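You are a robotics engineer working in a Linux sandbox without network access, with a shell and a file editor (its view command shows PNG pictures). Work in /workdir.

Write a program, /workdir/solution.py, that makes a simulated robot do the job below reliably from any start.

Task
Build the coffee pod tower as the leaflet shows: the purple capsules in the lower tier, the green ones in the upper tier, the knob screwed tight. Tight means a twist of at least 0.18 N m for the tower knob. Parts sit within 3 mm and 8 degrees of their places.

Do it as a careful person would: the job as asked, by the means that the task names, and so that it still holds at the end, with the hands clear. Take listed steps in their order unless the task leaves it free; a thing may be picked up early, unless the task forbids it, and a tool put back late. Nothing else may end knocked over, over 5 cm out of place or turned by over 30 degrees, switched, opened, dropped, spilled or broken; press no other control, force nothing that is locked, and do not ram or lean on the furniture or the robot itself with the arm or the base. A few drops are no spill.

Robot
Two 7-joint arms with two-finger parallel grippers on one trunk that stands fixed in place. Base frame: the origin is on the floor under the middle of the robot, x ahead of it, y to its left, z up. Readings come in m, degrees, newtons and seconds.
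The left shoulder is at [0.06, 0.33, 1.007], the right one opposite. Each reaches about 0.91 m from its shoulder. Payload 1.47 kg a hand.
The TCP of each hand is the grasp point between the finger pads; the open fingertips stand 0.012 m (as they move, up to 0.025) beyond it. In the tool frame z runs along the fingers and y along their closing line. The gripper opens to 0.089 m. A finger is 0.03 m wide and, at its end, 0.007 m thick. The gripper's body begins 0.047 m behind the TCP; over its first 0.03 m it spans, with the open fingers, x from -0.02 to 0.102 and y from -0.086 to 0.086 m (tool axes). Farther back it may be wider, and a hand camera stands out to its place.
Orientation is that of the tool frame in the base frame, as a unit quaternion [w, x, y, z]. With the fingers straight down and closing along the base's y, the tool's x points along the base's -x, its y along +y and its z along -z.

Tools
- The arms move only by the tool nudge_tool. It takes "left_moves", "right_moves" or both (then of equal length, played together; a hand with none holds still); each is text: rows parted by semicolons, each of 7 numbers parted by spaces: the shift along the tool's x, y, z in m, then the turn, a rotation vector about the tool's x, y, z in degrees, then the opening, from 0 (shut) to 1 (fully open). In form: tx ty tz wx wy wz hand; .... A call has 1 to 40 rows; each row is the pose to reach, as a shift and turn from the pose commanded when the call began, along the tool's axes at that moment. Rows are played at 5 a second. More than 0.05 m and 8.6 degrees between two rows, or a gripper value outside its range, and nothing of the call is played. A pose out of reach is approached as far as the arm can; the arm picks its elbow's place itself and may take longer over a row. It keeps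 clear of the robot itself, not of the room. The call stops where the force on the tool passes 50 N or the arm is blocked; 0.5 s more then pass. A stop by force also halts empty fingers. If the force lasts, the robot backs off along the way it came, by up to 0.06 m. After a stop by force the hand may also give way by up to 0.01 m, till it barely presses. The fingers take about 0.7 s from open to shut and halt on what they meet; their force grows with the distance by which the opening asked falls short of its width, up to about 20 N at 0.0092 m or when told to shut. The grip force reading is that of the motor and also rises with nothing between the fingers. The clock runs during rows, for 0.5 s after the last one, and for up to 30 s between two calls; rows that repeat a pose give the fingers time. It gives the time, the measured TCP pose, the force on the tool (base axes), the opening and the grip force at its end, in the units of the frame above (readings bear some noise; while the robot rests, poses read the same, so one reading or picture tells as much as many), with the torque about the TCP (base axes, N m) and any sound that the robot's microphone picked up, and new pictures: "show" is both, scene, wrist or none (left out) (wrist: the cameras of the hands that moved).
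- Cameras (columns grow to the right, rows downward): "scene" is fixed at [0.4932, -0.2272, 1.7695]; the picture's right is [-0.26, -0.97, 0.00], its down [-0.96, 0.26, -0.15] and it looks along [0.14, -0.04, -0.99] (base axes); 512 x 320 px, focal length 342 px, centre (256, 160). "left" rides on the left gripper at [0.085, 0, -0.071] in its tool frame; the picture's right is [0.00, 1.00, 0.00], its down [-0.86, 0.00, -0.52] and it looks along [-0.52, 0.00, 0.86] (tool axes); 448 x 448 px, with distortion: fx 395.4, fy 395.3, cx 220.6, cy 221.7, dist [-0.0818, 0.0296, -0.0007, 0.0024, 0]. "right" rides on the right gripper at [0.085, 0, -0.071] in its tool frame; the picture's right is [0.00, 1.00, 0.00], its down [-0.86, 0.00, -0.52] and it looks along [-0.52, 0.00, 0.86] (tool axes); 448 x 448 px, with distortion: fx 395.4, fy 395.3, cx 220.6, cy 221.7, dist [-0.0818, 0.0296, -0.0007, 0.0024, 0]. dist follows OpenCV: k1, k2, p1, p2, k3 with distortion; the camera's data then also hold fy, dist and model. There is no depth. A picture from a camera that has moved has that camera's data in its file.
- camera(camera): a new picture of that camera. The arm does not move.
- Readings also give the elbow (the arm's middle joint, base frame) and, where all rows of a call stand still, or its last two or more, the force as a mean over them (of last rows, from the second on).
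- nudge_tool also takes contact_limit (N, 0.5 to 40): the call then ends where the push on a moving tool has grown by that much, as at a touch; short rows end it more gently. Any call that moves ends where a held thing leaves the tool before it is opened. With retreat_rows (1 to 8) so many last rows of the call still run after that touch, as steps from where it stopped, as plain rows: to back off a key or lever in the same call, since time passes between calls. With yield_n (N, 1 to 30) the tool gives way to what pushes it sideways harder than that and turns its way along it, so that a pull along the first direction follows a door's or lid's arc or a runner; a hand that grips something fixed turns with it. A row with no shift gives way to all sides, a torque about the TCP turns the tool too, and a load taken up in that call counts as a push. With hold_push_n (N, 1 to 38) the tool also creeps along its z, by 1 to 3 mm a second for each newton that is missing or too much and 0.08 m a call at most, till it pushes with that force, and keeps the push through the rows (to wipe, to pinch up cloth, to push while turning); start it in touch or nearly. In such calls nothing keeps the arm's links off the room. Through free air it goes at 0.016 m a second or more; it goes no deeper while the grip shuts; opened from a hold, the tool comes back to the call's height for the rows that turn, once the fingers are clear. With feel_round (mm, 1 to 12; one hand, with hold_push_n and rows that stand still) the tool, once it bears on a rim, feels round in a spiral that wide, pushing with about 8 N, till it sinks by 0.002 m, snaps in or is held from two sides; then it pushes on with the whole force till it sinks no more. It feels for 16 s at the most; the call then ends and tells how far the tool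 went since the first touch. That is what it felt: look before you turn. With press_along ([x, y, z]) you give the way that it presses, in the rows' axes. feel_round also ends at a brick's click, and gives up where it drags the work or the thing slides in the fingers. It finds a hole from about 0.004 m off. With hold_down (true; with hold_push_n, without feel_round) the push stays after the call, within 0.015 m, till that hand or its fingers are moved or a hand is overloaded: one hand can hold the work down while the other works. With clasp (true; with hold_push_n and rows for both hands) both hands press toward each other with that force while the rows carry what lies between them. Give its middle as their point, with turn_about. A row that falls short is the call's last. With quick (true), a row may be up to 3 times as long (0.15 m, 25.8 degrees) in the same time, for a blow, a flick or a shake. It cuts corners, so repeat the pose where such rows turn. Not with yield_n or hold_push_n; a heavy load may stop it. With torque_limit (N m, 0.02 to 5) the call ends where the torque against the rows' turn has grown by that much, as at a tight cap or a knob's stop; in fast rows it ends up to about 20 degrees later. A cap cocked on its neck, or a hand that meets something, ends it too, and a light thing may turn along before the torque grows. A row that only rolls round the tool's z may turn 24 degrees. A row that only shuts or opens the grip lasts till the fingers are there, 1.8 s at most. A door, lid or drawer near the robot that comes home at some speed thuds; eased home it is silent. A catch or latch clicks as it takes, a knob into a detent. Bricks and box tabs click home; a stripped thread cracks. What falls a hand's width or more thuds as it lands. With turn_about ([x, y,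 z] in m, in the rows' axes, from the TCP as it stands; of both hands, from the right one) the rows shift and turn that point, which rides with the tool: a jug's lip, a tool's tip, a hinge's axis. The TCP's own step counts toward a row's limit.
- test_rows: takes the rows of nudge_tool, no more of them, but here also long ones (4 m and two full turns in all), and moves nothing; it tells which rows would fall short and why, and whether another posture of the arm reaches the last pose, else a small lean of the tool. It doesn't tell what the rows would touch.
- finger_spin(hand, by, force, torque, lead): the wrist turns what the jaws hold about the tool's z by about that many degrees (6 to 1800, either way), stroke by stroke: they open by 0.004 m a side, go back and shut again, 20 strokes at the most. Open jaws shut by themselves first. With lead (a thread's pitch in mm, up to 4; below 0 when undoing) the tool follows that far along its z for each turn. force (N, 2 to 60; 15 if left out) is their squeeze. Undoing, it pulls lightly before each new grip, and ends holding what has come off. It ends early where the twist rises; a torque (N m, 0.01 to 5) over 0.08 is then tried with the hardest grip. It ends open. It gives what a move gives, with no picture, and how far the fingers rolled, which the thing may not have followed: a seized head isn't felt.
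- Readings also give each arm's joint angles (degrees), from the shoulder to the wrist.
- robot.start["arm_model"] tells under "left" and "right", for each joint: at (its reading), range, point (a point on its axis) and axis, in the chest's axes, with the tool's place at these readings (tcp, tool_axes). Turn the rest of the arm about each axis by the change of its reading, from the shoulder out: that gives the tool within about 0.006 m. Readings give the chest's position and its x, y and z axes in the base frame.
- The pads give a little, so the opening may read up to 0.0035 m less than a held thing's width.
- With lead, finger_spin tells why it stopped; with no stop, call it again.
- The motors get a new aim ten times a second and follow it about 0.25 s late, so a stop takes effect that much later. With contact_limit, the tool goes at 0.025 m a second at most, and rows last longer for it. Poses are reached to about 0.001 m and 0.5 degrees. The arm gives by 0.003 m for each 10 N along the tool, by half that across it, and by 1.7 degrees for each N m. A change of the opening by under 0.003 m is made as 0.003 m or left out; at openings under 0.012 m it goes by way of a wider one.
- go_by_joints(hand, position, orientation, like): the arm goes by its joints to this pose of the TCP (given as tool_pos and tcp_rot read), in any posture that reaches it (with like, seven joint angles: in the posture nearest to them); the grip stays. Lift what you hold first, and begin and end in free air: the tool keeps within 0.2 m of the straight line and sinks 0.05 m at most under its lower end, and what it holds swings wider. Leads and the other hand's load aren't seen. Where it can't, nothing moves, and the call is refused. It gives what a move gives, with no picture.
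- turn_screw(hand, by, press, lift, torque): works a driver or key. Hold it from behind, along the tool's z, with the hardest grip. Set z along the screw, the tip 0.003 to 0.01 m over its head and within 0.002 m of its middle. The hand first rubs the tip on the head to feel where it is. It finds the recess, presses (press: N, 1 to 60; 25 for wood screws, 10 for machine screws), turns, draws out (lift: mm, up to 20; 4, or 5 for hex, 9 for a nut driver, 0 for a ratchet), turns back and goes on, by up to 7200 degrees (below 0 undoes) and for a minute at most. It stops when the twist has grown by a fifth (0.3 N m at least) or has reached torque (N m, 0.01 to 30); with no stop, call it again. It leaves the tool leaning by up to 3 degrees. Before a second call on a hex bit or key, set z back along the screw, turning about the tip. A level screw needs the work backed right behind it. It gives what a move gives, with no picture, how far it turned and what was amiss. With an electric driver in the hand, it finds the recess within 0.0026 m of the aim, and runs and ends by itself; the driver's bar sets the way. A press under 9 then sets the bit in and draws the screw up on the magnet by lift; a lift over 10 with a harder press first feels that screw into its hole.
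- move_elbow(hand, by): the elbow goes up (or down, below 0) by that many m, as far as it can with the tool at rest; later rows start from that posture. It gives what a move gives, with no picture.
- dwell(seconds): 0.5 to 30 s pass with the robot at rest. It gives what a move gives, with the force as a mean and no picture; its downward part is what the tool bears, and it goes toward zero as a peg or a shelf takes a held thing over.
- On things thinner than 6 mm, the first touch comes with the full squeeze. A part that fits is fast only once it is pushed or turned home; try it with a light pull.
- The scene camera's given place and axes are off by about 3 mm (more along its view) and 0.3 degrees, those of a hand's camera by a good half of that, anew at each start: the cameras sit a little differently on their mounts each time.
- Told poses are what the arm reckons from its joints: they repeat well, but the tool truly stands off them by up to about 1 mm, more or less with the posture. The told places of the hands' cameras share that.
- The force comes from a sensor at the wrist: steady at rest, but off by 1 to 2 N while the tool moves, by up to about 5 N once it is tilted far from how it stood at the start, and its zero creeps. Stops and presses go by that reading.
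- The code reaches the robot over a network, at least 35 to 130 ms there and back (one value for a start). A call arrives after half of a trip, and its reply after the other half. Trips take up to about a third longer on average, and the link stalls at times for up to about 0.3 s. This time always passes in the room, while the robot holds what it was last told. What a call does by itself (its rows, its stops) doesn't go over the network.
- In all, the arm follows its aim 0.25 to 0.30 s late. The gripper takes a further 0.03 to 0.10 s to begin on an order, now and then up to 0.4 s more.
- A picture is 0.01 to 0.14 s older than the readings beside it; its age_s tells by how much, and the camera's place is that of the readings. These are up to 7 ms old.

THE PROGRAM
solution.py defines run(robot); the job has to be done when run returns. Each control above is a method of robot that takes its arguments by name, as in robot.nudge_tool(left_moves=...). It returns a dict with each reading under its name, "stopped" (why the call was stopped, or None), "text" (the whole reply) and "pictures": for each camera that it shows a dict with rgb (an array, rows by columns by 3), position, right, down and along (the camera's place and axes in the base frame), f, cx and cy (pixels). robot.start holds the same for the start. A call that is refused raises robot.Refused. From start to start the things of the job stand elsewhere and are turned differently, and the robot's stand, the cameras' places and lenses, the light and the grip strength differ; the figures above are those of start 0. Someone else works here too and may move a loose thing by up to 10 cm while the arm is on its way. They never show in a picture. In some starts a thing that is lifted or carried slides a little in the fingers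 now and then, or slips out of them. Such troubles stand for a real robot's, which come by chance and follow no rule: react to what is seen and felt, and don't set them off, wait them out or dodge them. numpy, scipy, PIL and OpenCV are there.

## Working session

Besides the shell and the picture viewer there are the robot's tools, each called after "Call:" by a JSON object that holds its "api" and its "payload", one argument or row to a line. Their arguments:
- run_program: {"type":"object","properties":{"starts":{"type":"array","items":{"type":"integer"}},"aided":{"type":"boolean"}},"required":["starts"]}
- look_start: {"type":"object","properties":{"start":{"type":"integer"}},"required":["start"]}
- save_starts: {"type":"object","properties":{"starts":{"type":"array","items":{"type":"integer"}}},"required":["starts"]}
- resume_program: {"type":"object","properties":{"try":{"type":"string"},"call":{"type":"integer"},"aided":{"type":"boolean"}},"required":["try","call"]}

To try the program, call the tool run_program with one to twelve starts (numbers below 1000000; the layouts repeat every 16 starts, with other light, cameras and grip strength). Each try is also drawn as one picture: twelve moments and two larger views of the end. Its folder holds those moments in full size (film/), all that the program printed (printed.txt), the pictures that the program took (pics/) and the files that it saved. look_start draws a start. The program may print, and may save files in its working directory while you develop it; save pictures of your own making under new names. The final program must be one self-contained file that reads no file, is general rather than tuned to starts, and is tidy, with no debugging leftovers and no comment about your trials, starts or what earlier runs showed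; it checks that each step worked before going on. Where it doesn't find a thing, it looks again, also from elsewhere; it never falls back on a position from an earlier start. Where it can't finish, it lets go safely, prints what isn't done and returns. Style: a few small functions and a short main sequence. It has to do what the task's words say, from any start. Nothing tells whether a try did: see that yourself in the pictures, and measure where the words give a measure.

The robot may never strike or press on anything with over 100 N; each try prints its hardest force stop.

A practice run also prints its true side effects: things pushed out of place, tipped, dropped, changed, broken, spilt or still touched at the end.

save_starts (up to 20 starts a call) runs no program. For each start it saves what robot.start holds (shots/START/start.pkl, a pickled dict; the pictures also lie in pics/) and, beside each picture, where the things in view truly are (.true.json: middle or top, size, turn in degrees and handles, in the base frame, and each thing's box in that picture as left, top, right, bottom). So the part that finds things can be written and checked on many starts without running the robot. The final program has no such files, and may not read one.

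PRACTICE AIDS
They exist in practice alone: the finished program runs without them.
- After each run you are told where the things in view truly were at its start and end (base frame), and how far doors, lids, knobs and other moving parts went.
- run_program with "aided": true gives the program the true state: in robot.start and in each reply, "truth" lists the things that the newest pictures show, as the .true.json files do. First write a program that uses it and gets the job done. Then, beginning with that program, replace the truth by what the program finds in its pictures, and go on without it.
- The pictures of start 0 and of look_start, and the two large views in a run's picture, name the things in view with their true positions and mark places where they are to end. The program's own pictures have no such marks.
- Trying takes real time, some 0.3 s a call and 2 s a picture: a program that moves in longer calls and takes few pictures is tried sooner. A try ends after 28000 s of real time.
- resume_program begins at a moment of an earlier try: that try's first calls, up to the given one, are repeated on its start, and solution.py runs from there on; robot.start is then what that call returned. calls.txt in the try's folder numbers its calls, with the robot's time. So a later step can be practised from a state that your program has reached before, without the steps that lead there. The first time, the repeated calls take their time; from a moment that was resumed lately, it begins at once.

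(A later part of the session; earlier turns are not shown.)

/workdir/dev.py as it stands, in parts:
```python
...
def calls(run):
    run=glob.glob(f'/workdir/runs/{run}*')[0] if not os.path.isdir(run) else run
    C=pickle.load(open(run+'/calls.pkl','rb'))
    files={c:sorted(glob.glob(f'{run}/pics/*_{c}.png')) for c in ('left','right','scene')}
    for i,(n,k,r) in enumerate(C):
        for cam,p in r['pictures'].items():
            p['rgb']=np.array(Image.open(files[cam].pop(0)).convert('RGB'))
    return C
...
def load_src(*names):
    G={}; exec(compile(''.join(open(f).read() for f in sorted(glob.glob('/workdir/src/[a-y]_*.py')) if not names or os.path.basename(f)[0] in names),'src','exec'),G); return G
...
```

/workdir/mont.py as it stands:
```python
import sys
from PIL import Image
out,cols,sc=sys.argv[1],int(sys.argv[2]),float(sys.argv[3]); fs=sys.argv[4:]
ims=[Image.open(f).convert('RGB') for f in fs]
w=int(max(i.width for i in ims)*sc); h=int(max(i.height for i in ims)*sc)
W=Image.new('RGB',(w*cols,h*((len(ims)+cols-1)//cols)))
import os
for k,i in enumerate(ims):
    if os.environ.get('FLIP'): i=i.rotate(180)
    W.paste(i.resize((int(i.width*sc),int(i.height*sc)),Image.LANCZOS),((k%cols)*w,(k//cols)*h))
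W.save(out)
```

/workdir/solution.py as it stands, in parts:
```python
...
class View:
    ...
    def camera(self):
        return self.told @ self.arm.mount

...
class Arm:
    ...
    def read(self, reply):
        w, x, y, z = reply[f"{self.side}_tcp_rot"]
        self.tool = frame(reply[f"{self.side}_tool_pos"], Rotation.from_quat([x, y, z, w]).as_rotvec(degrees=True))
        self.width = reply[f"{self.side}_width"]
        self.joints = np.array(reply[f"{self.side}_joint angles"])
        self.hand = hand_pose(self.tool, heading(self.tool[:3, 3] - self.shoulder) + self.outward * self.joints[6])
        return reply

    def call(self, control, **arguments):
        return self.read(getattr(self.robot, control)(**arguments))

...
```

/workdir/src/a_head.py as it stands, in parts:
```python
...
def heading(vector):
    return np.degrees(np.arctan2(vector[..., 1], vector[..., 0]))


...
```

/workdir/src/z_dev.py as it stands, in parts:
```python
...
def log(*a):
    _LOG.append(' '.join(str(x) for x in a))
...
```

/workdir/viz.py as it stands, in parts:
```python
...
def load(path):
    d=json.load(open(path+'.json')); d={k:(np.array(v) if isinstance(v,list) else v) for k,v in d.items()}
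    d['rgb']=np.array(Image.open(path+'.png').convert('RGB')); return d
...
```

Call:
{"api": "run_program", "payload": {
  "starts": [0,2,5,6,7,9],
  "aided": true
}}

```text
start 0: the program ran to its end; ended at 538 s after 332 calls; force stops 0; side effects: none; picture: runs/013_start0/film.png
truly, at the start (base frame, m): pod tower base middle [0.72, -0.282, 0.799], turned -94.0 degrees; pod tier middle [0.796, -0.11, 0.755], turned 0.0 degrees; purple coffee capsule middle [0.491, -0.078, 0.762], turned 42.0 degrees; purple coffee capsule middle [0.623, -0.043, 0.762], turned -92.0 degrees; purple coffee capsule middle [0.535, -0.287, 0.762], turned -79.0 degrees; purple coffee capsule middle [0.512, -0.507, 0.762], turned 110.0 degrees; pod tier middle [0.79, -0.462, 0.755], turned -99.0 degrees; green coffee capsule middle [0.482, -0.431, 0.762], turned -173.0 degrees; green coffee capsule middle [0.46, -0.185, 0.762], turned -18.0 degrees; green coffee capsule middle [0.641, -0.459, 0.762], turned 140.0 degrees; green coffee capsule middle [0.593, -0.129, 0.762], turned 164.0 degrees; spacer sleeve middle [0.607, -0.211, 0.756], turned -52.0 degrees; tower knob middle [0.6, -0.358, 0.755], turned 150.0 degrees; label middle [0.66, 0.065, 0.815], turned -90.0 degrees; label feeder middle [0.696, 0.065, 0.777], turned -90.0 degrees; mailer right inner wall middle [0.603, 0.182, 0.741], turned to 0.0 degrees (shut 90.0, open 0.0)
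truly, at the end (base frame, m): pod tower base middle [0.722, -0.285, 0.798], turned -88.0 degrees; pod tier middle [0.721, -0.285, 0.769], turned 3.0 degrees; purple coffee capsule middle [0.685, -0.325, 0.779], turned 77.0 degrees; purple coffee capsule middle [0.681, -0.25, 0.779], turned -154.0 degrees; purple coffee capsule middle [0.757, -0.246, 0.779], turned -77.0 degrees; purple coffee capsule middle [0.761, -0.321, 0.779], turned 149.0 degrees; pod tier middle [0.721, -0.285, 0.831], turned -87.0 degrees; green coffee capsule middle [0.756, -0.245, 0.841], turned 159.0 degrees; green coffee capsule middle [0.759, -0.319, 0.841], turned 46.0 degrees; green coffee capsule middle [0.682, -0.249, 0.841], turned 146.0 degrees; green coffee capsule middle [0.686, -0.325, 0.841], turned 160.0 degrees; spacer sleeve middle [0.721, -0.285, 0.8], turned -88.0 degrees; tower knob middle [0.517, -0.128, 0.761], turned -51.0 degrees; mailer front wall middle [0.502, 0.395, 0.741], turned to 0.0 degrees (shut 90.0, open 0.0); mailer left front ear middle [0.503, 0.525, 0.741], turned to -0.0 degrees (shut 90.0, open 0.0); mailer right front ear middle [0.503, 0.265, 0.741], turned to -0.0 degrees (shut 90.0, open 0.0)
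truly, parts that move: mailer right inner wall turns from 90 (shut) to 0 (open) degrees: 0 at the start, 0 to 0 on the way, 0 at the end; mailer front wall turns from 90 (shut) to 0 (open) degrees: 0 at the start, 0 to 0 on the way, 0 at the end; mailer right front ear turns from 90 (shut) to 0 (open) degrees: -0 at the start, -0 to -0 on the way, -0 at the end; mailer left front ear turns from 90 (shut) to 0 (open) degrees: -0 at the start, -0 to -0 on the way, -0 at the end
knob the knob is no longer where it was
knob the knob is no longer where it was
knob the knob is no longer where it was

start 2: the program ran to its end; ended at 490 s after 292 calls; force stops 0; side effects: none; picture: runs/013_start2/film.png
truly, at the start (base frame, m): pod tower base middle [0.553, -0.211, 0.799], turned 92.0 degrees; pod tier middle [0.535, -0.052, 0.755], turned 76.0 degrees; purple coffee capsule middle [0.392, -0.01, 0.762], turned -68.0 degrees; purple coffee capsule middle [0.426, -0.312, 0.762], turned -33.0 degrees; purple coffee capsule middle [0.329, 0.084, 0.762], turned -149.0 degrees; purple coffee capsule middle [0.369, -0.42, 0.762], turned -105.0 degrees; pod tier middle [0.617, -0.4, 0.755], turned -156.0 degrees; green coffee capsule middle [0.439, -0.222, 0.762], turned 47.0 degrees; green coffee capsule middle [0.391, -0.093, 0.762], turned -110.0 degrees; green coffee capsule middle [0.663, -0.206, 0.762], turned -46.0 degrees; green coffee capsule middle [0.331, -0.201, 0.762], turned -59.0 degrees; spacer sleeve middle [0.647, -0.12, 0.756], turned -96.0 degrees; tower knob middle [0.47, -0.445, 0.755], turned 6.0 degrees; label middle [0.51, 0.115, 0.815], turned -90.0 degrees; label feeder middle [0.546, 0.115, 0.777], turned -90.0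 degrees; mailer right inner wall middle [0.453, 0.232, 0.741], turned to 0.0 degrees (shut 90.0, open 0.0)
truly, at the end (base frame, m): pod tower base middle [0.55, -0.21, 0.798], turned 96.0 degrees; pod tier middle [0.55, -0.21, 0.769], turned 99.0 degrees; purple coffee capsule middle [0.521, -0.253, 0.779], turned -55.0 degrees; purple coffee capsule middle [0.507, -0.178, 0.779], turned -125.0 degrees; purple coffee capsule middle [0.581, -0.166, 0.779], turned -96.0 degrees; purple coffee capsule middle [0.594, -0.24, 0.779], turned -132.0 degrees; pod tier middle [0.55, -0.21, 0.831], turned -174.0 degrees; green coffee capsule middle [0.583, -0.168, 0.841], turned 47.0 degrees; green coffee capsule middle [0.516, -0.25, 0.841], turned -39.0 degrees; green coffee capsule middle [0.509, -0.176, 0.841], turned -47.0 degrees; green coffee capsule middle [0.591, -0.243, 0.841], turned -78.0 degrees; spacer sleeve middle [0.55, -0.21, 0.8], turned -83.0 degrees; tower knob middle [0.47, -0.445, 0.755], turned 6.0 degrees; mailer right inner wall middle [0.453, 0.232, 0.741], turned to 0.0 degrees (shut 90.0, open 0.0); label middle [0.51, 0.115, 0.815], turned -90.0 degrees
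truly, parts that move: mailer right inner wall turns from 90 (shut) to 0 (open) degrees: 0 at the start, 0 to 0 on the way, 0 at the end; mailer right outer wall turns from 90 (shut) to 0 (open) degrees: 0 at the start, 0 to 0 on the way, 0 at the end; mailer right front ear turns from 90 (shut) to 0 (open) degrees: -0 at the start, -0 to -0 on the way, -0 at the end; mailer front wall turns from 90 (shut) to 0 (open) degrees: 0 at the start, 0 to 0 on the way, 0 at the end
knob the hand has no room to take the knob
knob the hand has no room to take the knob
knob the hand has no room to take the knob

start 5: the program ran to its end; ended at 740 s after 353 calls; force stops 0; side effects: none; picture: runs/013_start5/film.png
truly, at the start (base frame, m): pod tower base middle [0.542, -0.203, 0.799], turned -103.0 degrees; pod tier middle [0.593, -0.007, 0.755], turned -117.0 degrees; purple coffee capsule middle [0.351, 0.033, 0.762], turned -90.0 degrees; purple coffee capsule middle [0.4, -0.38, 0.762], turned 99.0 degrees; purple coffee capsule middle [0.35, -0.093, 0.762], turned 87.0 degrees; purple coffee capsule middle [0.321, -0.405, 0.762], turned 96.0 degrees; pod tier middle [0.601, -0.379, 0.755], turned 104.0 degrees; green coffee capsule middle [0.433, -0.056, 0.762], turned 18.0 degrees; green coffee capsule middle [0.368, 0.133, 0.762], turned 73.0 degrees; green coffee capsule middle [0.374, -0.257, 0.762], turned 90.0 degrees; green coffee capsule middle [0.379, -0.178, 0.762], turned 117.0 degrees; spacer sleeve middle [0.319, -0.244, 0.756], turned -113.0 degrees; tower knob middle [0.654, -0.197, 0.755], turned 144.0 degrees; label middle [0.51, 0.165, 0.815], turned -90.0 degrees; label feeder middle [0.546, 0.165, 0.777], turned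 -90.0 degrees; mailer right inner wall middle [0.453, 0.282, 0.741], turned to 0.0 degrees (shut 90.0, open 0.0)
truly, at the end (base frame, m): pod tower base middle [0.514, -0.211, 0.798], turned 89.0 degrees; pod tier middle [0.514, -0.212, 0.831], turned 89.0 degrees; purple coffee capsule middle [0.478, -0.173, 0.779], turned 165.0 degrees; purple coffee capsule middle [0.476, -0.247, 0.779], turned -89.0 degrees; purple coffee capsule middle [0.552, -0.176, 0.779], turned 122.0 degrees; pod tier middle [0.514, -0.211, 0.769], turned -93.0 degrees; green coffee capsule middle [0.48, -0.179, 0.847], turned 171.0 degrees; green coffee capsule middle [0.482, -0.245, 0.847], turned -51.0 degrees; green coffee capsule middle [0.551, -0.175, 0.841], turned -101.0 degrees; green coffee capsule middle [0.548, -0.247, 0.849], turned -16.0 degrees; tower knob middle [0.514, -0.211, 0.871], turned 164.0 degrees; label middle [0.51, 0.165, 0.815], turned -90.0 degrees; label feeder middle [0.546, 0.165, 0.777], turned -90.0 degrees
truly, parts that move: mailer right inner wall turns from 90 (shut) to 0 (open) degrees: 0 at the start, 0 to 0 on the way, 0 at the end; mailer right outer wall turns from 90 (shut) to 0 (open) degrees: 0 at the start, 0 to 0 on the way, 0 at the end; mailer right wall top turns from 90 (shut) to 0 (open) degrees: 0 at the start, 0 to 0 on the way, 0 at the end; mailer right front ear turns from 90 (shut) to 0 (open) degrees: -0 at the start, -0 to -0 on the way, -0 at the end
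knob the knob does not get tight
knob neither hand can take the knob
knob no knob is to be seen

start 6: the program ran to its end; ended at 158 s after 64 calls; force stops 0; side effects: tower tier1 is still touched; picture: runs/013_start6/film.png
truly, at the start (base frame, m): pod tower base middle [0.721, -0.188, 0.799], turned -92.0 degrees; pod tier middle [0.792, -0.03, 0.755], turned -94.0 degrees; purple coffee capsule middle [0.561, -0.067, 0.762], turned 180.0 degrees; purple coffee capsule middle [0.493, -0.255, 0.762], turned -164.0 degrees; purple coffee capsule middle [0.569, 0.071, 0.762], turned 6.0 degrees; purple coffee capsule middle [0.506, -0.342, 0.762], turned -116.0 degrees; pod tier middle [0.777, -0.341, 0.755], turned -73.0 degrees; green coffee capsule middle [0.595, -0.412, 0.762], turned 76.0 degrees; green coffee capsule middle [0.826, -0.145, 0.762], turned 169.0 degrees; green coffee capsule middle [0.59, -0.282, 0.762], turned -65.0 degrees; green coffee capsule middle [0.634, -0.054, 0.762], turned 89.0 degrees; spacer sleeve middle [0.792, 0.117, 0.756], turned -44.0 degrees; tower knob middle [0.481, -0.097, 0.755], turned 63.0 degrees; label middle [0.66, 0.165, 0.815], turned -90.0 degrees; label feeder middle [0.696, 0.165, 0.777], turned -90.0 degrees
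truly, at the end (base frame, m): pod tower base middle [0.707, -0.189, 0.798], turned -103.0 degrees; pod tier middle [0.792, -0.03, 0.755], turned -94.0 degrees; purple coffee capsule middle [0.561, -0.067, 0.762], turned 180.0 degrees; purple coffee capsule middle [0.569, 0.071, 0.762], turned 6.0 degrees; purple coffee capsule middle [0.506, -0.342, 0.762], turned -116.0 degrees; pod tier middle [0.707, -0.189, 0.769], turned -15.0 degrees; green coffee capsule middle [0.595, -0.412, 0.762], turned 76.0 degrees; green coffee capsule middle [0.826, -0.145, 0.762], turned 169.0 degrees; green coffee capsule middle [0.59, -0.282, 0.762], turned -65.0 degrees; green coffee capsule middle [0.634, -0.054, 0.762], turned 89.0 degrees; spacer sleeve middle [0.792, 0.117, 0.756], turned -44.0 degrees; tower knob middle [0.481, -0.097, 0.755], turned 63.0 degrees; pod tower leaflet middle [1.012, -0.159, 0.873], turned -80.0 degrees; mailer right front ear middle [0.503, 0.365, 0.741], turned to -0.0 degrees (shut 90.0, open 0.0); mailer front wall middle [0.502, 0.495, 0.741], turned to 0.0 degrees (shut 90.0, open 0.0); label feeder middle [0.696, 0.165, 0.777], turned -90.0 degrees
truly, parts that move: mailer right front ear turns from 90 (shut) to 0 (open) degrees: -0 at the start, -0 to -0 on the way, -0 at the end; mailer right outer wall turns from 90 (shut) to 0 (open) degrees: 0 at the start, 0 to 0 on the way, 0 at the end; mailer right wall top turns from 90 (shut) to 0 (open) degrees: 0 at the start, 0 to 0 on the way, 0 at the end; mailer front wall turns from 90 (shut) to 0 (open) degrees: 0 at the start, 0 to 0 on the way, 0 at the end
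tier the tier does not go into its place

start 7: the program ran to its end; ended at 879 s after 413 calls; force stops 0; side effects: none; picture: runs/013_start7/film.png
truly, at the start (base frame, m): pod tower base middle [0.628, -0.295, 0.799], turned 86.0 degrees; pod tier middle [0.616, -0.09, 0.755], turned -85.0 degrees; purple coffee capsule middle [0.392, -0.164, 0.762], turned 114.0 degrees; purple coffee capsule middle [0.368, -0.258, 0.762], turned 7.0 degrees; purple coffee capsule middle [0.345, -0.498, 0.762], turned -90.0 degrees; purple coffee capsule middle [0.385, -0.41, 0.762], turned -121.0 degrees; pod tier middle [0.634, -0.437, 0.755], turned -86.0 degrees; green coffee capsule middle [0.463, -0.288, 0.762], turned -175.0 degrees; green coffee capsule middle [0.49, -0.133, 0.762], turned 15.0 degrees; green coffee capsule middle [0.485, -0.534, 0.762], turned 52.0 degrees; green coffee capsule middle [0.376, -0.007, 0.762], turned 90.0 degrees; spacer sleeve middle [0.529, -0.299, 0.756], turned -96.0 degrees; tower knob middle [0.631, -0.539, 0.755], turned -23.0 degrees; label middle [0.51, 0.065, 0.815], turned -90.0 degrees; label feeder middle [0.546, 0.065, 0.777], turned -90.0 degrees; mailer right inner wall middle [0.453, 0.182, 0.741], turned to 0.0 degrees (shut 90.0, open 0.0)
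truly, at the end (base frame, m): pod tower base middle [0.63, -0.286, 0.798], turned -32.0 degrees; pod tier middle [0.63, -0.286, 0.831], turned 151.0 degrees; purple coffee capsule middle [0.681, -0.271, 0.779], turned -58.0 degrees; purple coffee capsule middle [0.645, -0.337, 0.779], turned -76.0 degrees; purple coffee capsule middle [0.579, -0.302, 0.779], turned -119.0 degrees; purple coffee capsule middle [0.615, -0.235, 0.779], turned -161.0 degrees; pod tier middle [0.63, -0.286, 0.769], turned 152.0 degrees; green coffee capsule middle [0.644, -0.336, 0.841], turned 67.0 degrees; green coffee capsule middle [0.68, -0.272, 0.841], turned -121.0 degrees; green coffee capsule middle [0.615, -0.236, 0.841], turned -80.0 degrees; green coffee capsule middle [0.579, -0.3, 0.841], turned -35.0 degrees; spacer sleeve middle [0.63, -0.286, 0.8], turned 150.0 degrees; tower knob middle [0.63, -0.286, 0.867], turned 58.0 degrees; mailer front wall middle [0.352, 0.395, 0.741], turned to 0.0 degrees (shut 90.0, open 0.0); mailer middle [0.453, 0.395, 0.741], turned -90.0 degrees; mailer back wall middle [0.554, 0.395, 0.741], turned to -0.0 degrees (shut 90.0, open 0.0)
truly, parts that move: mailer right inner wall turns from 90 (shut) to 0 (open) degrees: 0 at the start, 0 to 0 on the way, 0 at the end; mailer back wall turns from 90 (shut) to 0 (open) degrees: -0 at the start, -0 to -0 on the way, -0 at the end; mailer right outer wall turns from 90 (shut) to 0 (open) degrees: 0 at the start, 0 to 0 on the way, 0 at the end; mailer right back ear turns from 90 (shut) to 0 (open) degrees: 0 at the start, 0 to 0 on the way, 0 at the end; mailer right wall top turns from 90 (shut) to 0 (open) degrees: 0 at the start, 0 to 0 on the way, 0 at the end; mailer front wall turns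 from 90 (shut) to 0 (open) degrees: 0 at the start, 0 to 0 on the way, 0 at the end; mailer right front ear turns from 90 (shut) to 0 (open) degrees: -0 at the start, -0 to -0 on the way, -0 at the end
purple capsule the fingers missed the purple capsule
tier stopped in row 8 (right hand): the held thing left the tool; the commanded pose is now the measured one
knob the tower is no longer where it was
knob no knob is to be seen
knob no knob is to be seen

start 9: the program ran to its end; ended at 681 s after 313 calls; force stops 0; side effects: none; picture: runs/013_start9/film.png
truly, at the start (base frame, m): pod tower base middle [0.644, -0.183, 0.799], turned -90.0 degrees; pod tier middle [0.68, -0.017, 0.755], turned 44.0 degrees; purple coffee capsule middle [0.434, -0.038, 0.762], turned -73.0 degrees; purple coffee capsule middle [0.469, -0.34, 0.762], turned -136.0 degrees; purple coffee capsule middle [0.62, -0.306, 0.762], turned -96.0 degrees; purple coffee capsule middle [0.793, -0.182, 0.762], turned -1.0 degrees; pod tier middle [0.736, -0.367, 0.755], turned -102.0 degrees; green coffee capsule middle [0.428, -0.256, 0.762], turned -95.0 degrees; green coffee capsule middle [0.524, 0.069, 0.762], turned 28.0 degrees; green coffee capsule middle [0.589, -0.39, 0.762], turned 160.0 degrees; green coffee capsule middle [0.51, -0.189, 0.762], turned -13.0 degrees; spacer sleeve middle [0.411, 0.037, 0.756], turned 173.0 degrees; tower knob middle [0.506, -0.119, 0.755], turned -103.0 degrees; label middle [0.61, 0.165, 0.815], turned -90.0 degrees; label feeder middle [0.646, 0.165, 0.777], turned -90.0 degrees
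truly, at the end (base frame, m): pod tower base middle [0.643, -0.18, 0.798], turned -118.0 degrees; pod tier middle [0.643, -0.18, 0.769], turned -29.0 degrees; purple coffee capsule middle [0.658, -0.231, 0.779], turned -42.0 degrees; purple coffee capsule middle [0.592, -0.195, 0.779], turned -155.0 degrees; purple coffee capsule middle [0.694, -0.165, 0.779], turned -116.0 degrees; purple coffee capsule middle [0.629, -0.129, 0.779], turned -68.0 degrees; pod tier middle [0.643, -0.18, 0.831], turned -119.0 degrees; green coffee capsule middle [0.659, -0.23, 0.841], turned -124.0 degrees; green coffee capsule middle [0.694, -0.165, 0.841], turned 20.0 degrees; green coffee capsule middle [0.592, -0.195, 0.841], turned 129.0 degrees; green coffee capsule middle [0.629, -0.13, 0.841], turned -101.0 degrees; spacer sleeve middle [0.643, -0.181, 0.8], turned 150.0 degrees; tower knob middle [0.643, -0.18, 0.867], turned -176.0 degrees; label middle [0.61, 0.165, 0.815], turned -90.0 degrees
truly, parts that move: mailer right outer wall turns from 90 (shut) to 0 (open) degrees: 0 at the start, 0 to 0 on the way, 0 at the end; mailer right wall top turns from 90 (shut) to 0 (open) degrees: 0 at the start, 0 to 0 on the way, 0 at the end; mailer right front ear turns from 90 (shut) to 0 (open) degrees: -0 at the start, -0 to -0 on the way, -0 at the end; mailer right inner wall turns from 90 (shut) to 0 (open) degrees: 0 at the start, 0 to 0 on the way, 0 at the end; mailer front wall turns from 90 (shut) to 0 (open) degrees: 0 at the start, 0 to 0 on the way, 0 at the end; mailer right lid wing turns from 90 (shut) to 0 (open) degrees: 0 at the start, 0 to 0 on the way, 0 at the end
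knob the tower is no longer where it was
knob no knob is to be seen
knob no knob is to be seen
```

```bash
cd /workdir; cat > lg.py <<'E'
import sys,re,glob
# compact digest of a log: one line per step
for run in sys.argv[1:]:
  for d in sorted(glob.glob(f'/workdir/runs/{run}')):
    out=[];n=0
    for l in open(d+'/log.txt'):
        l=l.rstrip()
        if l.startswith('#'):
            n=l.split()[0]
            m=re.search(r"\['(.*)'\]$",l)
            if m and 'rolled' in l: out[-1]+=' S'+re.sub(r'[^0-9. ]','',m.group(1)).split()[0]+('T' if 'twist' in l else '')
            elif m and 'felt' in l or 'feel' in l: out[-1]+=' FEEL'
            continue
        l=re.sub(r'(-?\d+\.\d)\d+',r'\1',l) if not any(k in l for k in('gap','look','grasp','place','base')) and False else l
        w=l.split()
        f=[float(x) for x in re.findall(r'-?\d+\.?\d*(?:e-?\d+)?',l)]
        if l.startswith('STEP'): out.append(f'{n} {w[1][:3]}')
        elif 'pick look' in l: out[-1]+=' L(%.0f,%.0f %.2f)'%(f[3],f[4],f[5])
        elif w[0]=='grasp': out[-1]+=' g%d/%d'%(f[3],round(f[4]))
        elif w[0]=='place': out[-1]+=' p%d/%d'%(f[3],round(f[4]))
        elif 'in hand' in l: out[-1]+=' H(%.1f,%.1f,%.1f r%.0f,%.0f %.2f)'%(f[0],f[1],f[2],f[4],f[5],f[6])
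        elif 'tower shift' in l: out[-1]+=' T(%.1f,%.1f,%.0f %.2f)'%tuple(f[:4])
        elif 'seated' in l: out[-1]+=' V(%.1f,%.1f,%.0f %.2f)'%tuple(f[:4])
        elif w[0]=='gap': out[-1]+=' d%.1f'%(f[0]*1000)
        elif w[0]=='FAILED': out[-1]+=f' {n} !'+l[7:70]
        else: out.append(l[:150])
    print('==',d.split('/')[-1]); print('\n'.join(out))
E
python3 lg.py 013_start0 013_start5 013_start6
```

```text
== 013_start0
  base [ 0.7204 -0.2823  0.74  ] -2.4995670776992074 0.7585736108185087 mount [ 0.6507 -2.5146 -1.6748]
#35 tie L(0,1 0.50) g39/40 H(-2.1,-0.4,1.2 r-3,0 0.51) T(1.4,1.4,0 0.91) p37/43 d92.5 d69.5 d2.6 T(-0.1,0.3,-3 0.58) V(0.2,0.3,0 0.47)
#54 pur L(0,2 0.94) g19/10 H(-1.1,-0.9,0.6 r0,-0 0.82) T(-1.6,-0.3,2 0.57) p16/10 d2.9 T(-0.1,-0.3,1 0.61) V(-0.2,-0.2,0 0.88)
#69 pur L(-0,0 0.90) g45/0 H(-0.1,-0.9,0.1 r0,-0 0.82) T(0.4,-0.5,0 0.60) p-22/0 d2.0 T(-0.3,0.1,0 0.71) V(0.1,-0.0,1 0.87)
#82 pur L(0,1 0.92) g17/0 H(0.3,-0.6,-0.4 r-0,-1 0.85) T(-0.5,-0.4,-1 0.61) p47/0 d2.2 T(0.0,-0.4,0 0.59) V(0.0,0.9,1 0.87)
#98 pur L(1,3 0.95) g93/-10 H(0.5,0.2,0.0 r0,-0 0.83) T(0.1,0.1,-0 0.70) p126/-10 d2.4 T(-0.0,0.0,-0 0.80) V(-0.2,0.0,0 0.85)
#114 spa L(1,0 0.84) g119/0 H(1.7,-0.3,-1.7 r2,1 0.90) T(-0.3,-0.2,0 0.72) p76/-2 d0.3 T(0.1,-0.4,-0 0.72) V(0.5,0.6,-1 0.77)
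#128 tie L(2,1 0.53) g-59/40 H(-1.7,-0.8,2.5 r-4,-1 0.51) T(1.2,-0.6,-0 0.67) p-52/44 d41.9 d3.5 d3.4 d2.9 T(1.7,-2.0,3 0.47) V(0.1,-0.2,0 0.51)
#153 gre L(2,1 0.93) g-83/20 H(-1.0,-0.5,1.1 r1,1 0.81) T(-0.2,-0.1,0 0.48) p-80/19 d1.1 T(0.0,-0.7,-0 0.56) V(0.1,-0.2,1 0.84)
#166 gre L(0,1 0.93) g-93/0 H(0.8,-0.0,0.5 r-1,0 0.77) T(-0.0,1.7,3 0.58) p-97/1 d1.1 T(-0.2,0.2,-0 0.63) V(0.0,0.3,0 0.85)
#180 gre L(-0,0 0.95) g-81/20 H(0.1,-0.7,-0.4 r0,-0 0.85) T(0.1,0.4,-0 0.65) p-17/20 d1.8 T(0.0,-0.2,-0 0.56) V(-2.1,1.4,-0 0.79)
#193 gre L(1,2 0.93) g-19/10 H(-0.6,-0.7,0.9 r0,1 0.83) T(-0.5,-0.1,1 0.48) p-48/10 d2.1 T(-0.3,-0.3,1 0.53) V(-0.3,-0.2,-0 0.82)
#212 kno L(1,0 0.70) g-29/10 p-69/10 L(1,3 0.71) g-70/-30 H(-1.1,0.1,-5.1 r-16,-1 0.38) p-79/76 L(-1,-2 0.00) #247 !the knob is no longer where it was
#270 kno L(2,2 0.25) #277 !the knob is no longer where it was
#301 kno L(2,2 0.24) #308 !the knob is no longer where it was
real time 884.5330317020416
== 013_start5
  base [ 0.5419 -0.2034  0.74  ] 75.9972514407335 0.7323873070324619 mount [ 0.8431 -0.7903 -0.0605]
#32 tie L(-1,0 0.47) g-86/40 H(-0.6,0.2,-3.4 r-1,1 0.60) T(0.2,0.5,0 0.83) p-114/41 d87.0 d-0.1 T(-0.2,-0.6,0 0.45) V(1.2,0.3,-0 0.41)
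#56 pur L(1,0 0.89) g-122/0 H(0.4,-0.1,-0.1 r-0,-1 0.74) T(-0.2,-0.1,-1 0.51) p-134/0 d1.1 T(-0.1,0.0,0 0.63) V(-0.1,-0.0,-0 0.85)
#71 pur L(1,0 0.87) g42/-10 H(0.8,-0.3,0.6 r1,2 0.63) T(0.2,-0.3,0 0.57) p132/-11 d1.5 T(-0.0,0.0,0 0.68) V(0.1,-0.1,-0 0.87)
#90 pur L(1,1 0.89) g-138/40 H(1.4,0.5,1.1 r-2,1 0.81) T(-0.1,-0.0,-0 0.76) p54/42 d2.3 T(-0.1,0.1,-0 0.74) V(0.5,0.5,0 0.90)
#117 pur L(1,-1 0.85) g64/0 H(-0.9,-0.2,0.6 r0,1 0.80) T(0.2,0.3,-0 0.65) p114/0 d1.6 T(0.3,-0.2,-0 0.67) V(-0.1,-0.0,-0 0.83)
#136 spa L(0,0 0.87) g-21/-20 H(2.7,0.4,0.5 r1,-1 0.80) T(-0.5,0.3,-0 0.71) p-13/-21 d60.3 d1.2 T(-0.6,-0.3,-0 0.71) V(0.1,0.4,1 0.78)
#155 tie L(-1,-0 0.66) g-34/0 p4/0 L(-1,1 0.37) g53/0 H(-0.2,-0.1,-0.7 r3,-0 0.46) T(0.4,-0.5,-0 0.60) p65/-3 d20.6 d1.2 T(0.4,-0.1,-0 0.50) V(-0.0,-0.3,-0 0.39)
#186 gre L(-1,0 0.89) g71/-10 H(0.5,-0.6,0.1 r2,1 0.61) T(0.1,-0.4,-0 0.59) p93/-12 d0.5 T(0.2,-0.3,0 0.55) V(0.6,-1.4,0 0.76)
#199 gre L(1,0 0.90) g63/-20 H(-0.1,0.5,0.2 r-0,-1 0.72) T(-0.3,-0.9,-1 0.51) p55/-20 d0.6 T(0.2,1.4,1 0.65) V(0.0,0.0,-0 0.83)
#213 gre L(0,-0 0.86) g17/0 H(-1.4,0.6,0.9 r-0,2 0.76) T(-0.3,0.3,-0 0.56) p-36/0 d1.7 T(0.2,0.6,-1 0.60) V(-0.4,0.2,0 0.78)
#226 gre L(1,-1 0.90) g-34/-20 H(1.7,0.7,0.1 r-0,1 0.74) T(-0.7,-1.2,0 0.62) p34/-20 d1.1 T(-0.0,0.2,-0 0.60) V(-0.3,-0.0,0 0.74)
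#239 kno L(0,-1 0.86) g2/-30 H(-0.6,0.3,-4.9 r6,-0 0.46) p-39/54 L(-1,2 0.43) g-38/0 H(0.4,0.2,1.1 r-1,1 0.51) T(0.2,0.8,-0 0.64) p-36/1 d0.4 S720.0 S510.0 S150.0 S690.0 S0.0 S0.0 #288 !the knob does not get tight
#312 kno #312 !neither hand can take the knob
#333 kno #333 !no knob is to be seen
real time 1327.1456937789917
== 013_start6
  base [ 0.7204 -0.1881  0.74  ] -1.598037107859195 0.7785895645861829 mount [ 0.3658 -0.2646 -0.0734]
#37 tie L(-1,-0 0.44) g16/30 H(-2.0,0.1,5.9 r-5,1 0.40) T(-0.1,-0.1,-0 0.77) p87/35 d97.5 d86.4 d78.1 d76.0 d6.7 d5.9 #64 !the tier does not go into its place
real time 215.7371506690979
```

```bash
cd /workdir && python3 lg.py 013_start7 013_start9 013_start2 | cut -c1-260 | grep -v "gre\|pur L" ; python3 lg.py 013_start7 | grep '!' | head -3 | cut -c1-200; for s in 5 7 9; do echo; grep finge runs/013_start$s/log.txt | cut -c1-330 | sed 's/right 720 3 0.25//'; done
```

```text
== 013_start7
  base [ 0.6287 -0.2946  0.74  ] -1.9136151673719408 0.7330783681648662 mount [-0.897  -0.4369 -2.9535]
#34 tie L(-0,-0 0.44) g23/40 H(0.4,-0.4,-0.9 r2,1 0.47) T(-0.0,-0.1,0 0.81) p16/38 d89.1 d1.4 T(0.1,0.6,-0 0.48) V(-1.4,0.4,-1 0.42)
#146 spa L(0,-1 0.74) g104/0 H(3.3,0.5,-1.9 r2,-1 0.83) T(-0.1,-0.6,0 0.55) p111/-2 d59.0 d0.2 T(0.0,1.3,2 0.57) V(0.2,0.2,-2 0.70)
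#162 tie L(-1,1 0.36) g65/0 #170 !stopped in row 8 (right hand): the held thing left the tool; th
#195 tie L(-0,0 0.43) g67/0 H(0.5,0.4,-0.3 r1,-0 0.38) T(0.4,-0.2,0 0.48) p63/-1 d28.1 d1.1 T(-2.5,2.6,1 0.38) V(-1.3,1.2,0 0.43)
#277 kno L(1,2 0.69) g79/-30 p57/-30 L(1,0 0.57) g-42/60 H(-3.0,0.1,3.8 r6,1 0.39) p-20/-36 L(-7,2 0.44) g-17/0 H(-0.5,-1.0,2.8 r-1,-0 0.48) T(-1.0,0.6,-1 0.50) p-13/1 d1.0 S720.0 S720.0 S720.0 S541.0T T(0.3,-0.2,0 0.14) #339 !the tower is no longer where it w
#365 kno #365 !no knob is to be seen
#389 kno #389 !no knob is to be seen
real time 1576.8593356609344
== 013_start9
  base [ 0.6445 -0.1835  0.74  ] -0.24072851682629873 0.7613796125007325 mount [-0.3045 -1.2936 -3.3466]
#36 tie L(-1,-0 0.42) g83/40 H(-1.0,-0.6,1.4 r-2,0 0.50) T(-0.1,-0.2,0 0.90) p39/42 d92.1 d3.5 d2.2 T(-2.7,0.9,-3 0.56) V(-0.6,-0.8,-0 0.44)
#111 spa L(-0,-0 0.73) g-54/0 H(1.9,-0.6,-0.9 r0,-1 0.88) T(0.3,-0.1,-0 0.69) p-51/0 d0.8 T(-0.2,-0.5,0 0.71) V(0.3,-0.4,0 0.75)
#125 tie L(-1,-0 0.40) g-51/20 H(-1.7,-0.4,1.9 r-1,-1 0.42) T(0.6,0.4,0 0.65) p-41/21 d2.9 T(0.5,-1.0,0 0.56) V(-0.3,-0.8,1 0.44)
#198 kno L(1,-1 0.43) g81/-30 H(-1.9,-0.2,-7.9 r-4,1 0.42) p58/64 L(0,-0 0.45) g61/0 H(-2.7,-0.4,1.3 r-0,1 0.51) T(-0.1,-0.3,-0 0.61) p56/0 d3.2 d0.8 S720.0 S720.0 S720.0 S416.0T T(-0.1,0.5,-1 0.17) #248 !the tower is no longer where it was
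#273 kno #273 !no knob is to be seen
#293 kno #293 !no knob is to be seen
real time 1184.6455342769623
== 013_start2
  base [ 0.5533 -0.2101  0.74  ] 1.2548488242740137 0.7560046774177783 mount [ 0.3756  0.2196 -1.0466]
#32 tie L(-0,-0 0.48) g65/40 H(-0.6,0.5,-0.5 r-2,1 0.47) T(-0.2,0.2,-0 0.88) p80/42 d91.3 d66.4 d17.8 d9.5 d4.3 d1.4 T(-2.7,0.7,3 0.49) V(-0.5,-0.6,2 0.41)
#123 spa L(0,-0 0.84) g54/0 H(1.6,0.7,-1.0 r1,0 0.85) T(0.5,0.7,-0 0.61) p66/-1 d58.2 d-0.5 T(-0.1,-0.0,0 0.60) V(-0.6,-0.3,0 0.71)
#139 tie L(0,0 0.48) g64/0 H(0.3,0.4,0.6 r1,-1 0.45) T(-0.1,0.2,-0 0.65) p47/-1 d2.1 T(0.1,0.0,-0 0.49) V(-0.4,-0.5,-0 0.38)
#210 kno L(1,-4 0.74) #216 !the hand has no room to take the knob
#239 kno L(1,-4 0.74) #243 !the hand has no room to take the knob
#266 kno L(1,-4 0.72) #270 !the hand has no room to take the knob
real time 754.4713201522827
#80 pur L(1,2 0.87) g-32/-10 #86 !the fingers missed the purple capsule
#162 tie L(-1,1 0.36) g65/0 #170 !stopped in row 8 (right hand): the held thing left the tool; th
#277 kno L(1,2 0.69) g79/-30 p57/-30 L(1,0 0.57) g-42/60 H(-3.0,0.1,3.8 r6,1 0.39) p-20/-36 L(-7,2 0.44) g-17/0 H(-0.5,-1.0,2.8 r-1,-0 0.48) T(-1.0,0.6,-1 0.50) p-13/1 d1.0 S720.0 S720.0 S720.0 S541.0

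#275 finge  t 518.4 [0.5371, -0.2049, 0.9064] [-94, -32, 100, 116, 36, 63, 27] ey -0.1709 F 0.1 w 0.0435 ['fingers rolled: 720.0', 'strokes: 6']
#277 finge  t 561.9 [0.5342, -0.1986, 0.9016] [-97, -25, 106, 117, 29, 59, 1] ey -0.2001 F -0.9 w 0.0 ['fingers rolled: 510.0', 'strokes: 4', 'stopped: the grip shut on nothing']
#280 finge  t 585.3 [0.5539, -0.2051, 0.9019] [-100, -32, 105, 113, 36, 62, -5] ey -0.1729 F 0.2 w 0.0 ['fingers rolled: 150.0', 'strokes: 2', 'stopped: the grip shut on nothing']
#282 finge  t 646.4 [0.5435, -0.2039, 0.9085] [-99, -26, 106, 115, 29, 60, 0] ey -0.1968 F 0.0 w 0.0 ['fingers rolled: 690.0', 'strokes: 5', 'stopped: the grip shut on nothing']
#285 finge  t 651.5 [0.5437, -0.2066, 0.9042] [-96, -40, 97, 113, 43, 68, 21] ey -0.143 F -0.1 w 0.0 ['fingers rolled: 0.0', 'strokes: 0', 'stopped: the jaws are shut, and hold nothing']
#287 finge  t 655.0 [0.5434, -0.204, 0.9036] [-95, -40, 97, 114, 44, 68, 21] ey -0.142 F 0.4 w 0.0 ['fingers rolled: 0.0', 'strokes: 0', 'stopped: the jaws are shut, and hold nothing']

FAILED the fingers missed the purple capsule
#330 finge  t 607.9 [0.6234, -0.289, 0.9007] [-122, -43, 110, 98, 43, 69, -9] ey -0.1759 F 0.1 w 0.0444 ['fingers rolled: 720.0', 'strokes: 6']
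#332 finge  t 659.2 [0.624, -0.289, 0.9017] [-123, -44, 110, 97, 44, 71, -10] ey -0.176 F 0.2 w 0.0444 ['fingers rolled: 720.0', 'strokes: 6']
#334 finge  t 710.5 [0.6245, -0.2845, 0.9014] [-122, -44, 110, 96, 43, 72, -8] ey -0.1729 F 0.4 w 0.0444 ['fingers rolled: 720.0', 'strokes: 6']
#336 finge  t 784.7 [0.6258, -0.2844, 0.9013] [-122, -47, 107, 96, 47, 73, 0] ey -0.166 F 0.1 w 0.0444 ['fingers rolled: 541.0', 'strokes: 10', 'stopped: the twist at the wrist rose to the torque asked for']

#230 finge  t 447.1 [0.6425, -0.1819, 0.902] [-117, -63, 97, 83, 62, 88, 104] ey -0.118 F 0.1 w 0.0448 ['fingers rolled: 720.0', 'strokes: 5']
#235 finge  t 496.9 [0.6422, -0.1824, 0.902] [-116, -62, 98, 85, 62, 86, 104] ey -0.118 F 0.0 w 0.0448 ['fingers rolled: 720.0', 'strokes: 5']
#240 finge  t 545.8 [0.6426, -0.1794, 0.9014] [-116, -62, 98, 85, 62, 86, 104] ey -0.117 F 0.2 w 0.0448 ['fingers rolled: 720.0', 'strokes: 5']
#245 finge  t 595.6 [0.6423, -0.1811, 0.9023] [-120, -47, 115, 87, 44, 74, -62] ey -0.155 F 0.0 w 0.0448 ['fingers rolled: 416.0', 'strokes: 5', 'stopped: the twist at the wrist rose to the torque asked for']
```

```bash
cd /workdir && cat > t.py <<'E'
from dev import *
G=load_src(); G['log']=lambda *a:None; g=types.SimpleNamespace(**G)
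for s in (5,7,9):
    C=pickle.load(open(f'runs/013_start{s}/calls.pkl','rb'))
    i0=[i for i,c in enumerate(C) if c[0]=='finger_spin']
    for i in range(i0[0]-2,i0[-1]+1):
        n,k,r=C[i]
        if 'right_tcp_rot' not in r: continue
        w,x,y,z=r['right_tcp_rot']; R=g.Rotation.from_quat([x,y,z,w]).as_matrix()
        if n=='finger_spin' or C[i+1][0]=='finger_spin': print(s,i,n[:6],r['right_tool_pos'],'ztool',np.degrees(R[:2,2]).round(1),'yaw %.0f'%(g.heading(R[:,1])+90),r['right_wrist_force'],r['right_width'])
E
python3 t.py; ls runs/013_start5/film; python3 mont.py v/a.png 3 1 $(ls runs/013_start5/pics/*right.png | sed -n '50,52p')
```

```text
5 274 nudge_ [0.5429, -0.2046, 0.9043] ztool [ 0.5 -0.3] yaw -36 [2.3, 0.5, -0.2] 0.0292
5 275 finger [0.5371, -0.2049, 0.9064] ztool [ 0.3 -0.3] yaw -38 [0.0, 0.1, 0.1] 0.0435
5 276 nudge_ [0.5422, -0.2057, 0.9032] ztool [-0.1  0. ] yaw -36 [-1.8, -1.5, 0.8] 0.044
5 277 finger [0.5342, -0.1986, 0.9016] ztool [0.3 0.6] yaw -7 [-2.7, 0.3, -0.9] 0.0
5 279 nudge_ [0.545, -0.2025, 0.9047] ztool [0.3 0. ] yaw -36 [1.4, 2.8, 0.1] 0.0443
5 280 finger [0.5539, -0.2051, 0.9019] ztool [0.7 0.2] yaw -6 [2.2, -0.3, 0.2] 0.0
5 281 nudge_ [0.5421, -0.2044, 0.904] ztool [-0.2  0.2] yaw -36 [0.1, 0.1, 0.2] 0.044
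5 282 finger [0.5435, -0.2039, 0.9085] ztool [ 0.8 -0.3] yaw -6 [0.8, -0.1, 0.0] 0.0
5 284 nudge_ [0.5442, -0.2068, 0.9046] ztool [ 0.1 -0. ] yaw -36 [2.2, -2.5, 1.9] 0.0443
5 285 finger [0.5437, -0.2066, 0.9042] ztool [-0.2 -0.2] yaw -36 [0.0, 0.0, -0.1] 0.0
5 286 nudge_ [0.544, -0.203, 0.9048] ztool [ 0.2 -0.1] yaw -36 [2.7, 0.9, 0.9] 0.0435
5 287 finger [0.5434, -0.204, 0.9036] ztool [ 0.2 -0.1] yaw -36 [-0.4, 0.0, 0.4] 0.0
7 329 nudge_ [0.6238, -0.289, 0.9032] ztool [ 0.9 -0.2] yaw -13 [3.0, 0.0, -2.4] 0.0296
7 330 finger [0.6234, -0.289, 0.9007] ztool [0.9 0.1] yaw -14 [0.3, -0.2, 0.1] 0.0444
7 331 nudge_ [0.6238, -0.289, 0.9029] ztool [ 0.2 -0.3] yaw -13 [0.3, 0.2, 0.2] 0.0444
7 332 finger [0.624, -0.289, 0.9017] ztool [0.3 0.2] yaw -13 [-0.1, 0.0, 0.2] 0.0444
7 333 nudge_ [0.6237, -0.2889, 0.903] ztool [-0.  -0.2] yaw -14 [0.2, 0.0, 0.4] 0.0444
7 334 finger [0.6245, -0.2845, 0.9014] ztool [-0.3 -0.5] yaw -14 [0.3, -0.2, 0.4] 0.0444
7 335 nudge_ [0.6241, -0.2888, 0.9034] ztool [-0.2  0. ] yaw -13 [0.4, -0.2, 0.2] 0.0444
7 336 finger [0.6258, -0.2844, 0.9013] ztool [0.1 0.3] yaw -24 [0.7, -0.2, 0.1] 0.0444
9 229 nudge_ [0.6421, -0.1845, 0.9045] ztool [-0.4 -0.2] yaw 57 [-2.2, -0.1, -0.3] 0.03
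9 230 finger [0.6425, -0.1819, 0.902] ztool [-1. -0.] yaw 237 [0.1, -0.2, 0.1] 0.0448
9 234 nudge_ [0.6422, -0.1841, 0.9036] ztool [-0.1 -0.1] yaw 58 [0.0, -0.3, -0.1] 0.0448
9 235 finger [0.6422, -0.1824, 0.902] ztool [-0.3  0.6] yaw 237 [0.1, -0.2, 0.0] 0.0448
9 239 nudge_ [0.6422, -0.1853, 0.9038] ztool [0.  0.2] yaw 57 [-0.1, 0.1, 0.4] 0.0448
9 240 finger [0.6426, -0.1794, 0.9014] ztool [0.2 0.6] yaw 237 [-0.1, -0.2, 0.2] 0.0448
9 244 nudge_ [0.6421, -0.1844, 0.9036] ztool [-0.1 -0.2] yaw 57 [-0.5, 0.1, 0.0] 0.0448
9 245 finger [0.6423, -0.1811, 0.9023] ztool [0.4 0.3] yaw 51 [-0.3, -0.5, 0.0] 0.0448
00_0s.png
01_23s.png
02_56s.png
03_98s.png
04_124s.png
05_156s.png
06_199s.png
07_254s.png
08_320s.png
09_421s.png
10_562s.png
11_740s.png
```

View /workdir/v/a.png

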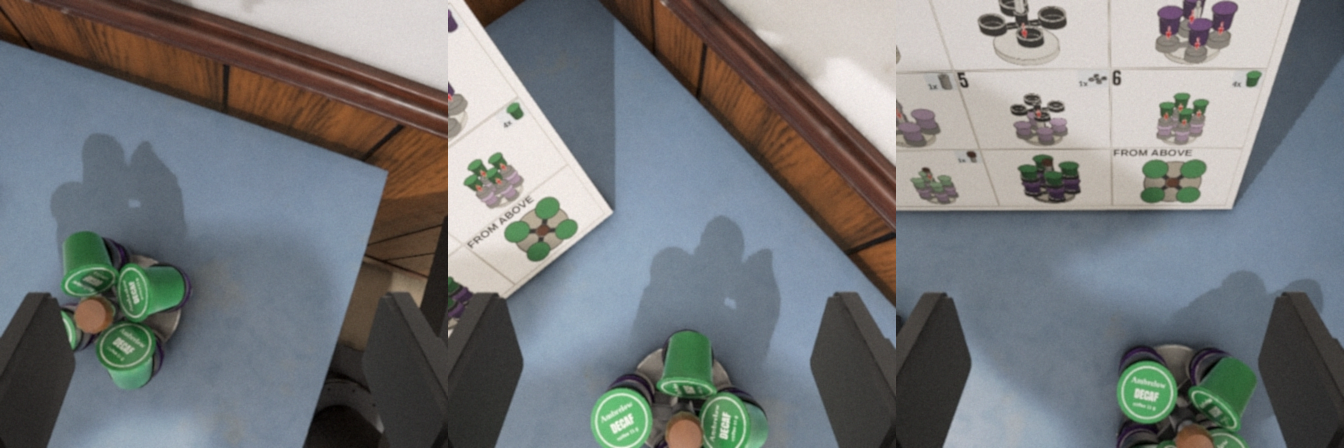

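```bash
cd /workdir && cat > mkexp.py <<'E'
# builds an experiment solution.py for resume_program: mkexp.py RUN file
import sys,glob,pickle,numpy as np
C=pickle.load(open(glob.glob(f'/workdir/runs/{sys.argv[1]}')[0]+'/calls.pkl','rb')); S=C[0][2]
src=''.join(open(f).read() for f in sorted(glob.glob('/workdir/src/[a-y]_*.py')))
pre='\n_MODEL=%r\n'%{k:{a:np.array(b).tolist() for a,b in v.items()} for k,v in S['arm_model'].items()}
pre+='''
def arm_for(robot,side='right'):
    robot.start=dict(robot.start); robot.start.setdefault('arm_model',_MODEL)
    return Arm(robot,side)
def tr(robot,*names):
    T=robot.camera(camera='right')['truth']
    return ' | '.join('%s %s y%d t%d'%(t['name'].split()[-1][:4],np.round(np.array(t['centre'])*1000).astype(int).tolist(),t['yaw'],t['tilt']) for t in T if any(n in t['name'] for n in names))
def st(A,r): return '%s z%s yaw %.0f F%s T%s w%.4f t%.0f %s'%((A.hand[:3]*1000).round(1),np.degrees(A.tool[:2,2]).round(1),A.hand[3],r['right_wrist_force'],r['right_ft_torque'],A.width,r['t'],(r['stopped'] or '')[:60])
'''
open('/workdir/solution.py','w').write(src+pre+open(sys.argv[2]).read()+open('/workdir/src/z_dev.py').read())
E
cat > x1.py <<'E'
def run(robot):
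    A=arm_for(robot); print(tr(robot,'base','knob'))
    for k in range(7):
        r=A.call('finger_spin',hand='right',by=110,lead=3,torque=0.25); print(st(A,r),'\n    ',tr(robot,'base','knob','green'))
E
python3 mkexp.py 013_start5 x1.py; sed -n '274,277p' runs/013_start5/calls.txt
```

```text
274 467.2 s nudge_tool
275 518.4 s finger_spin
276 519.4 s nudge_tool
277 561.9 s finger_spin
```

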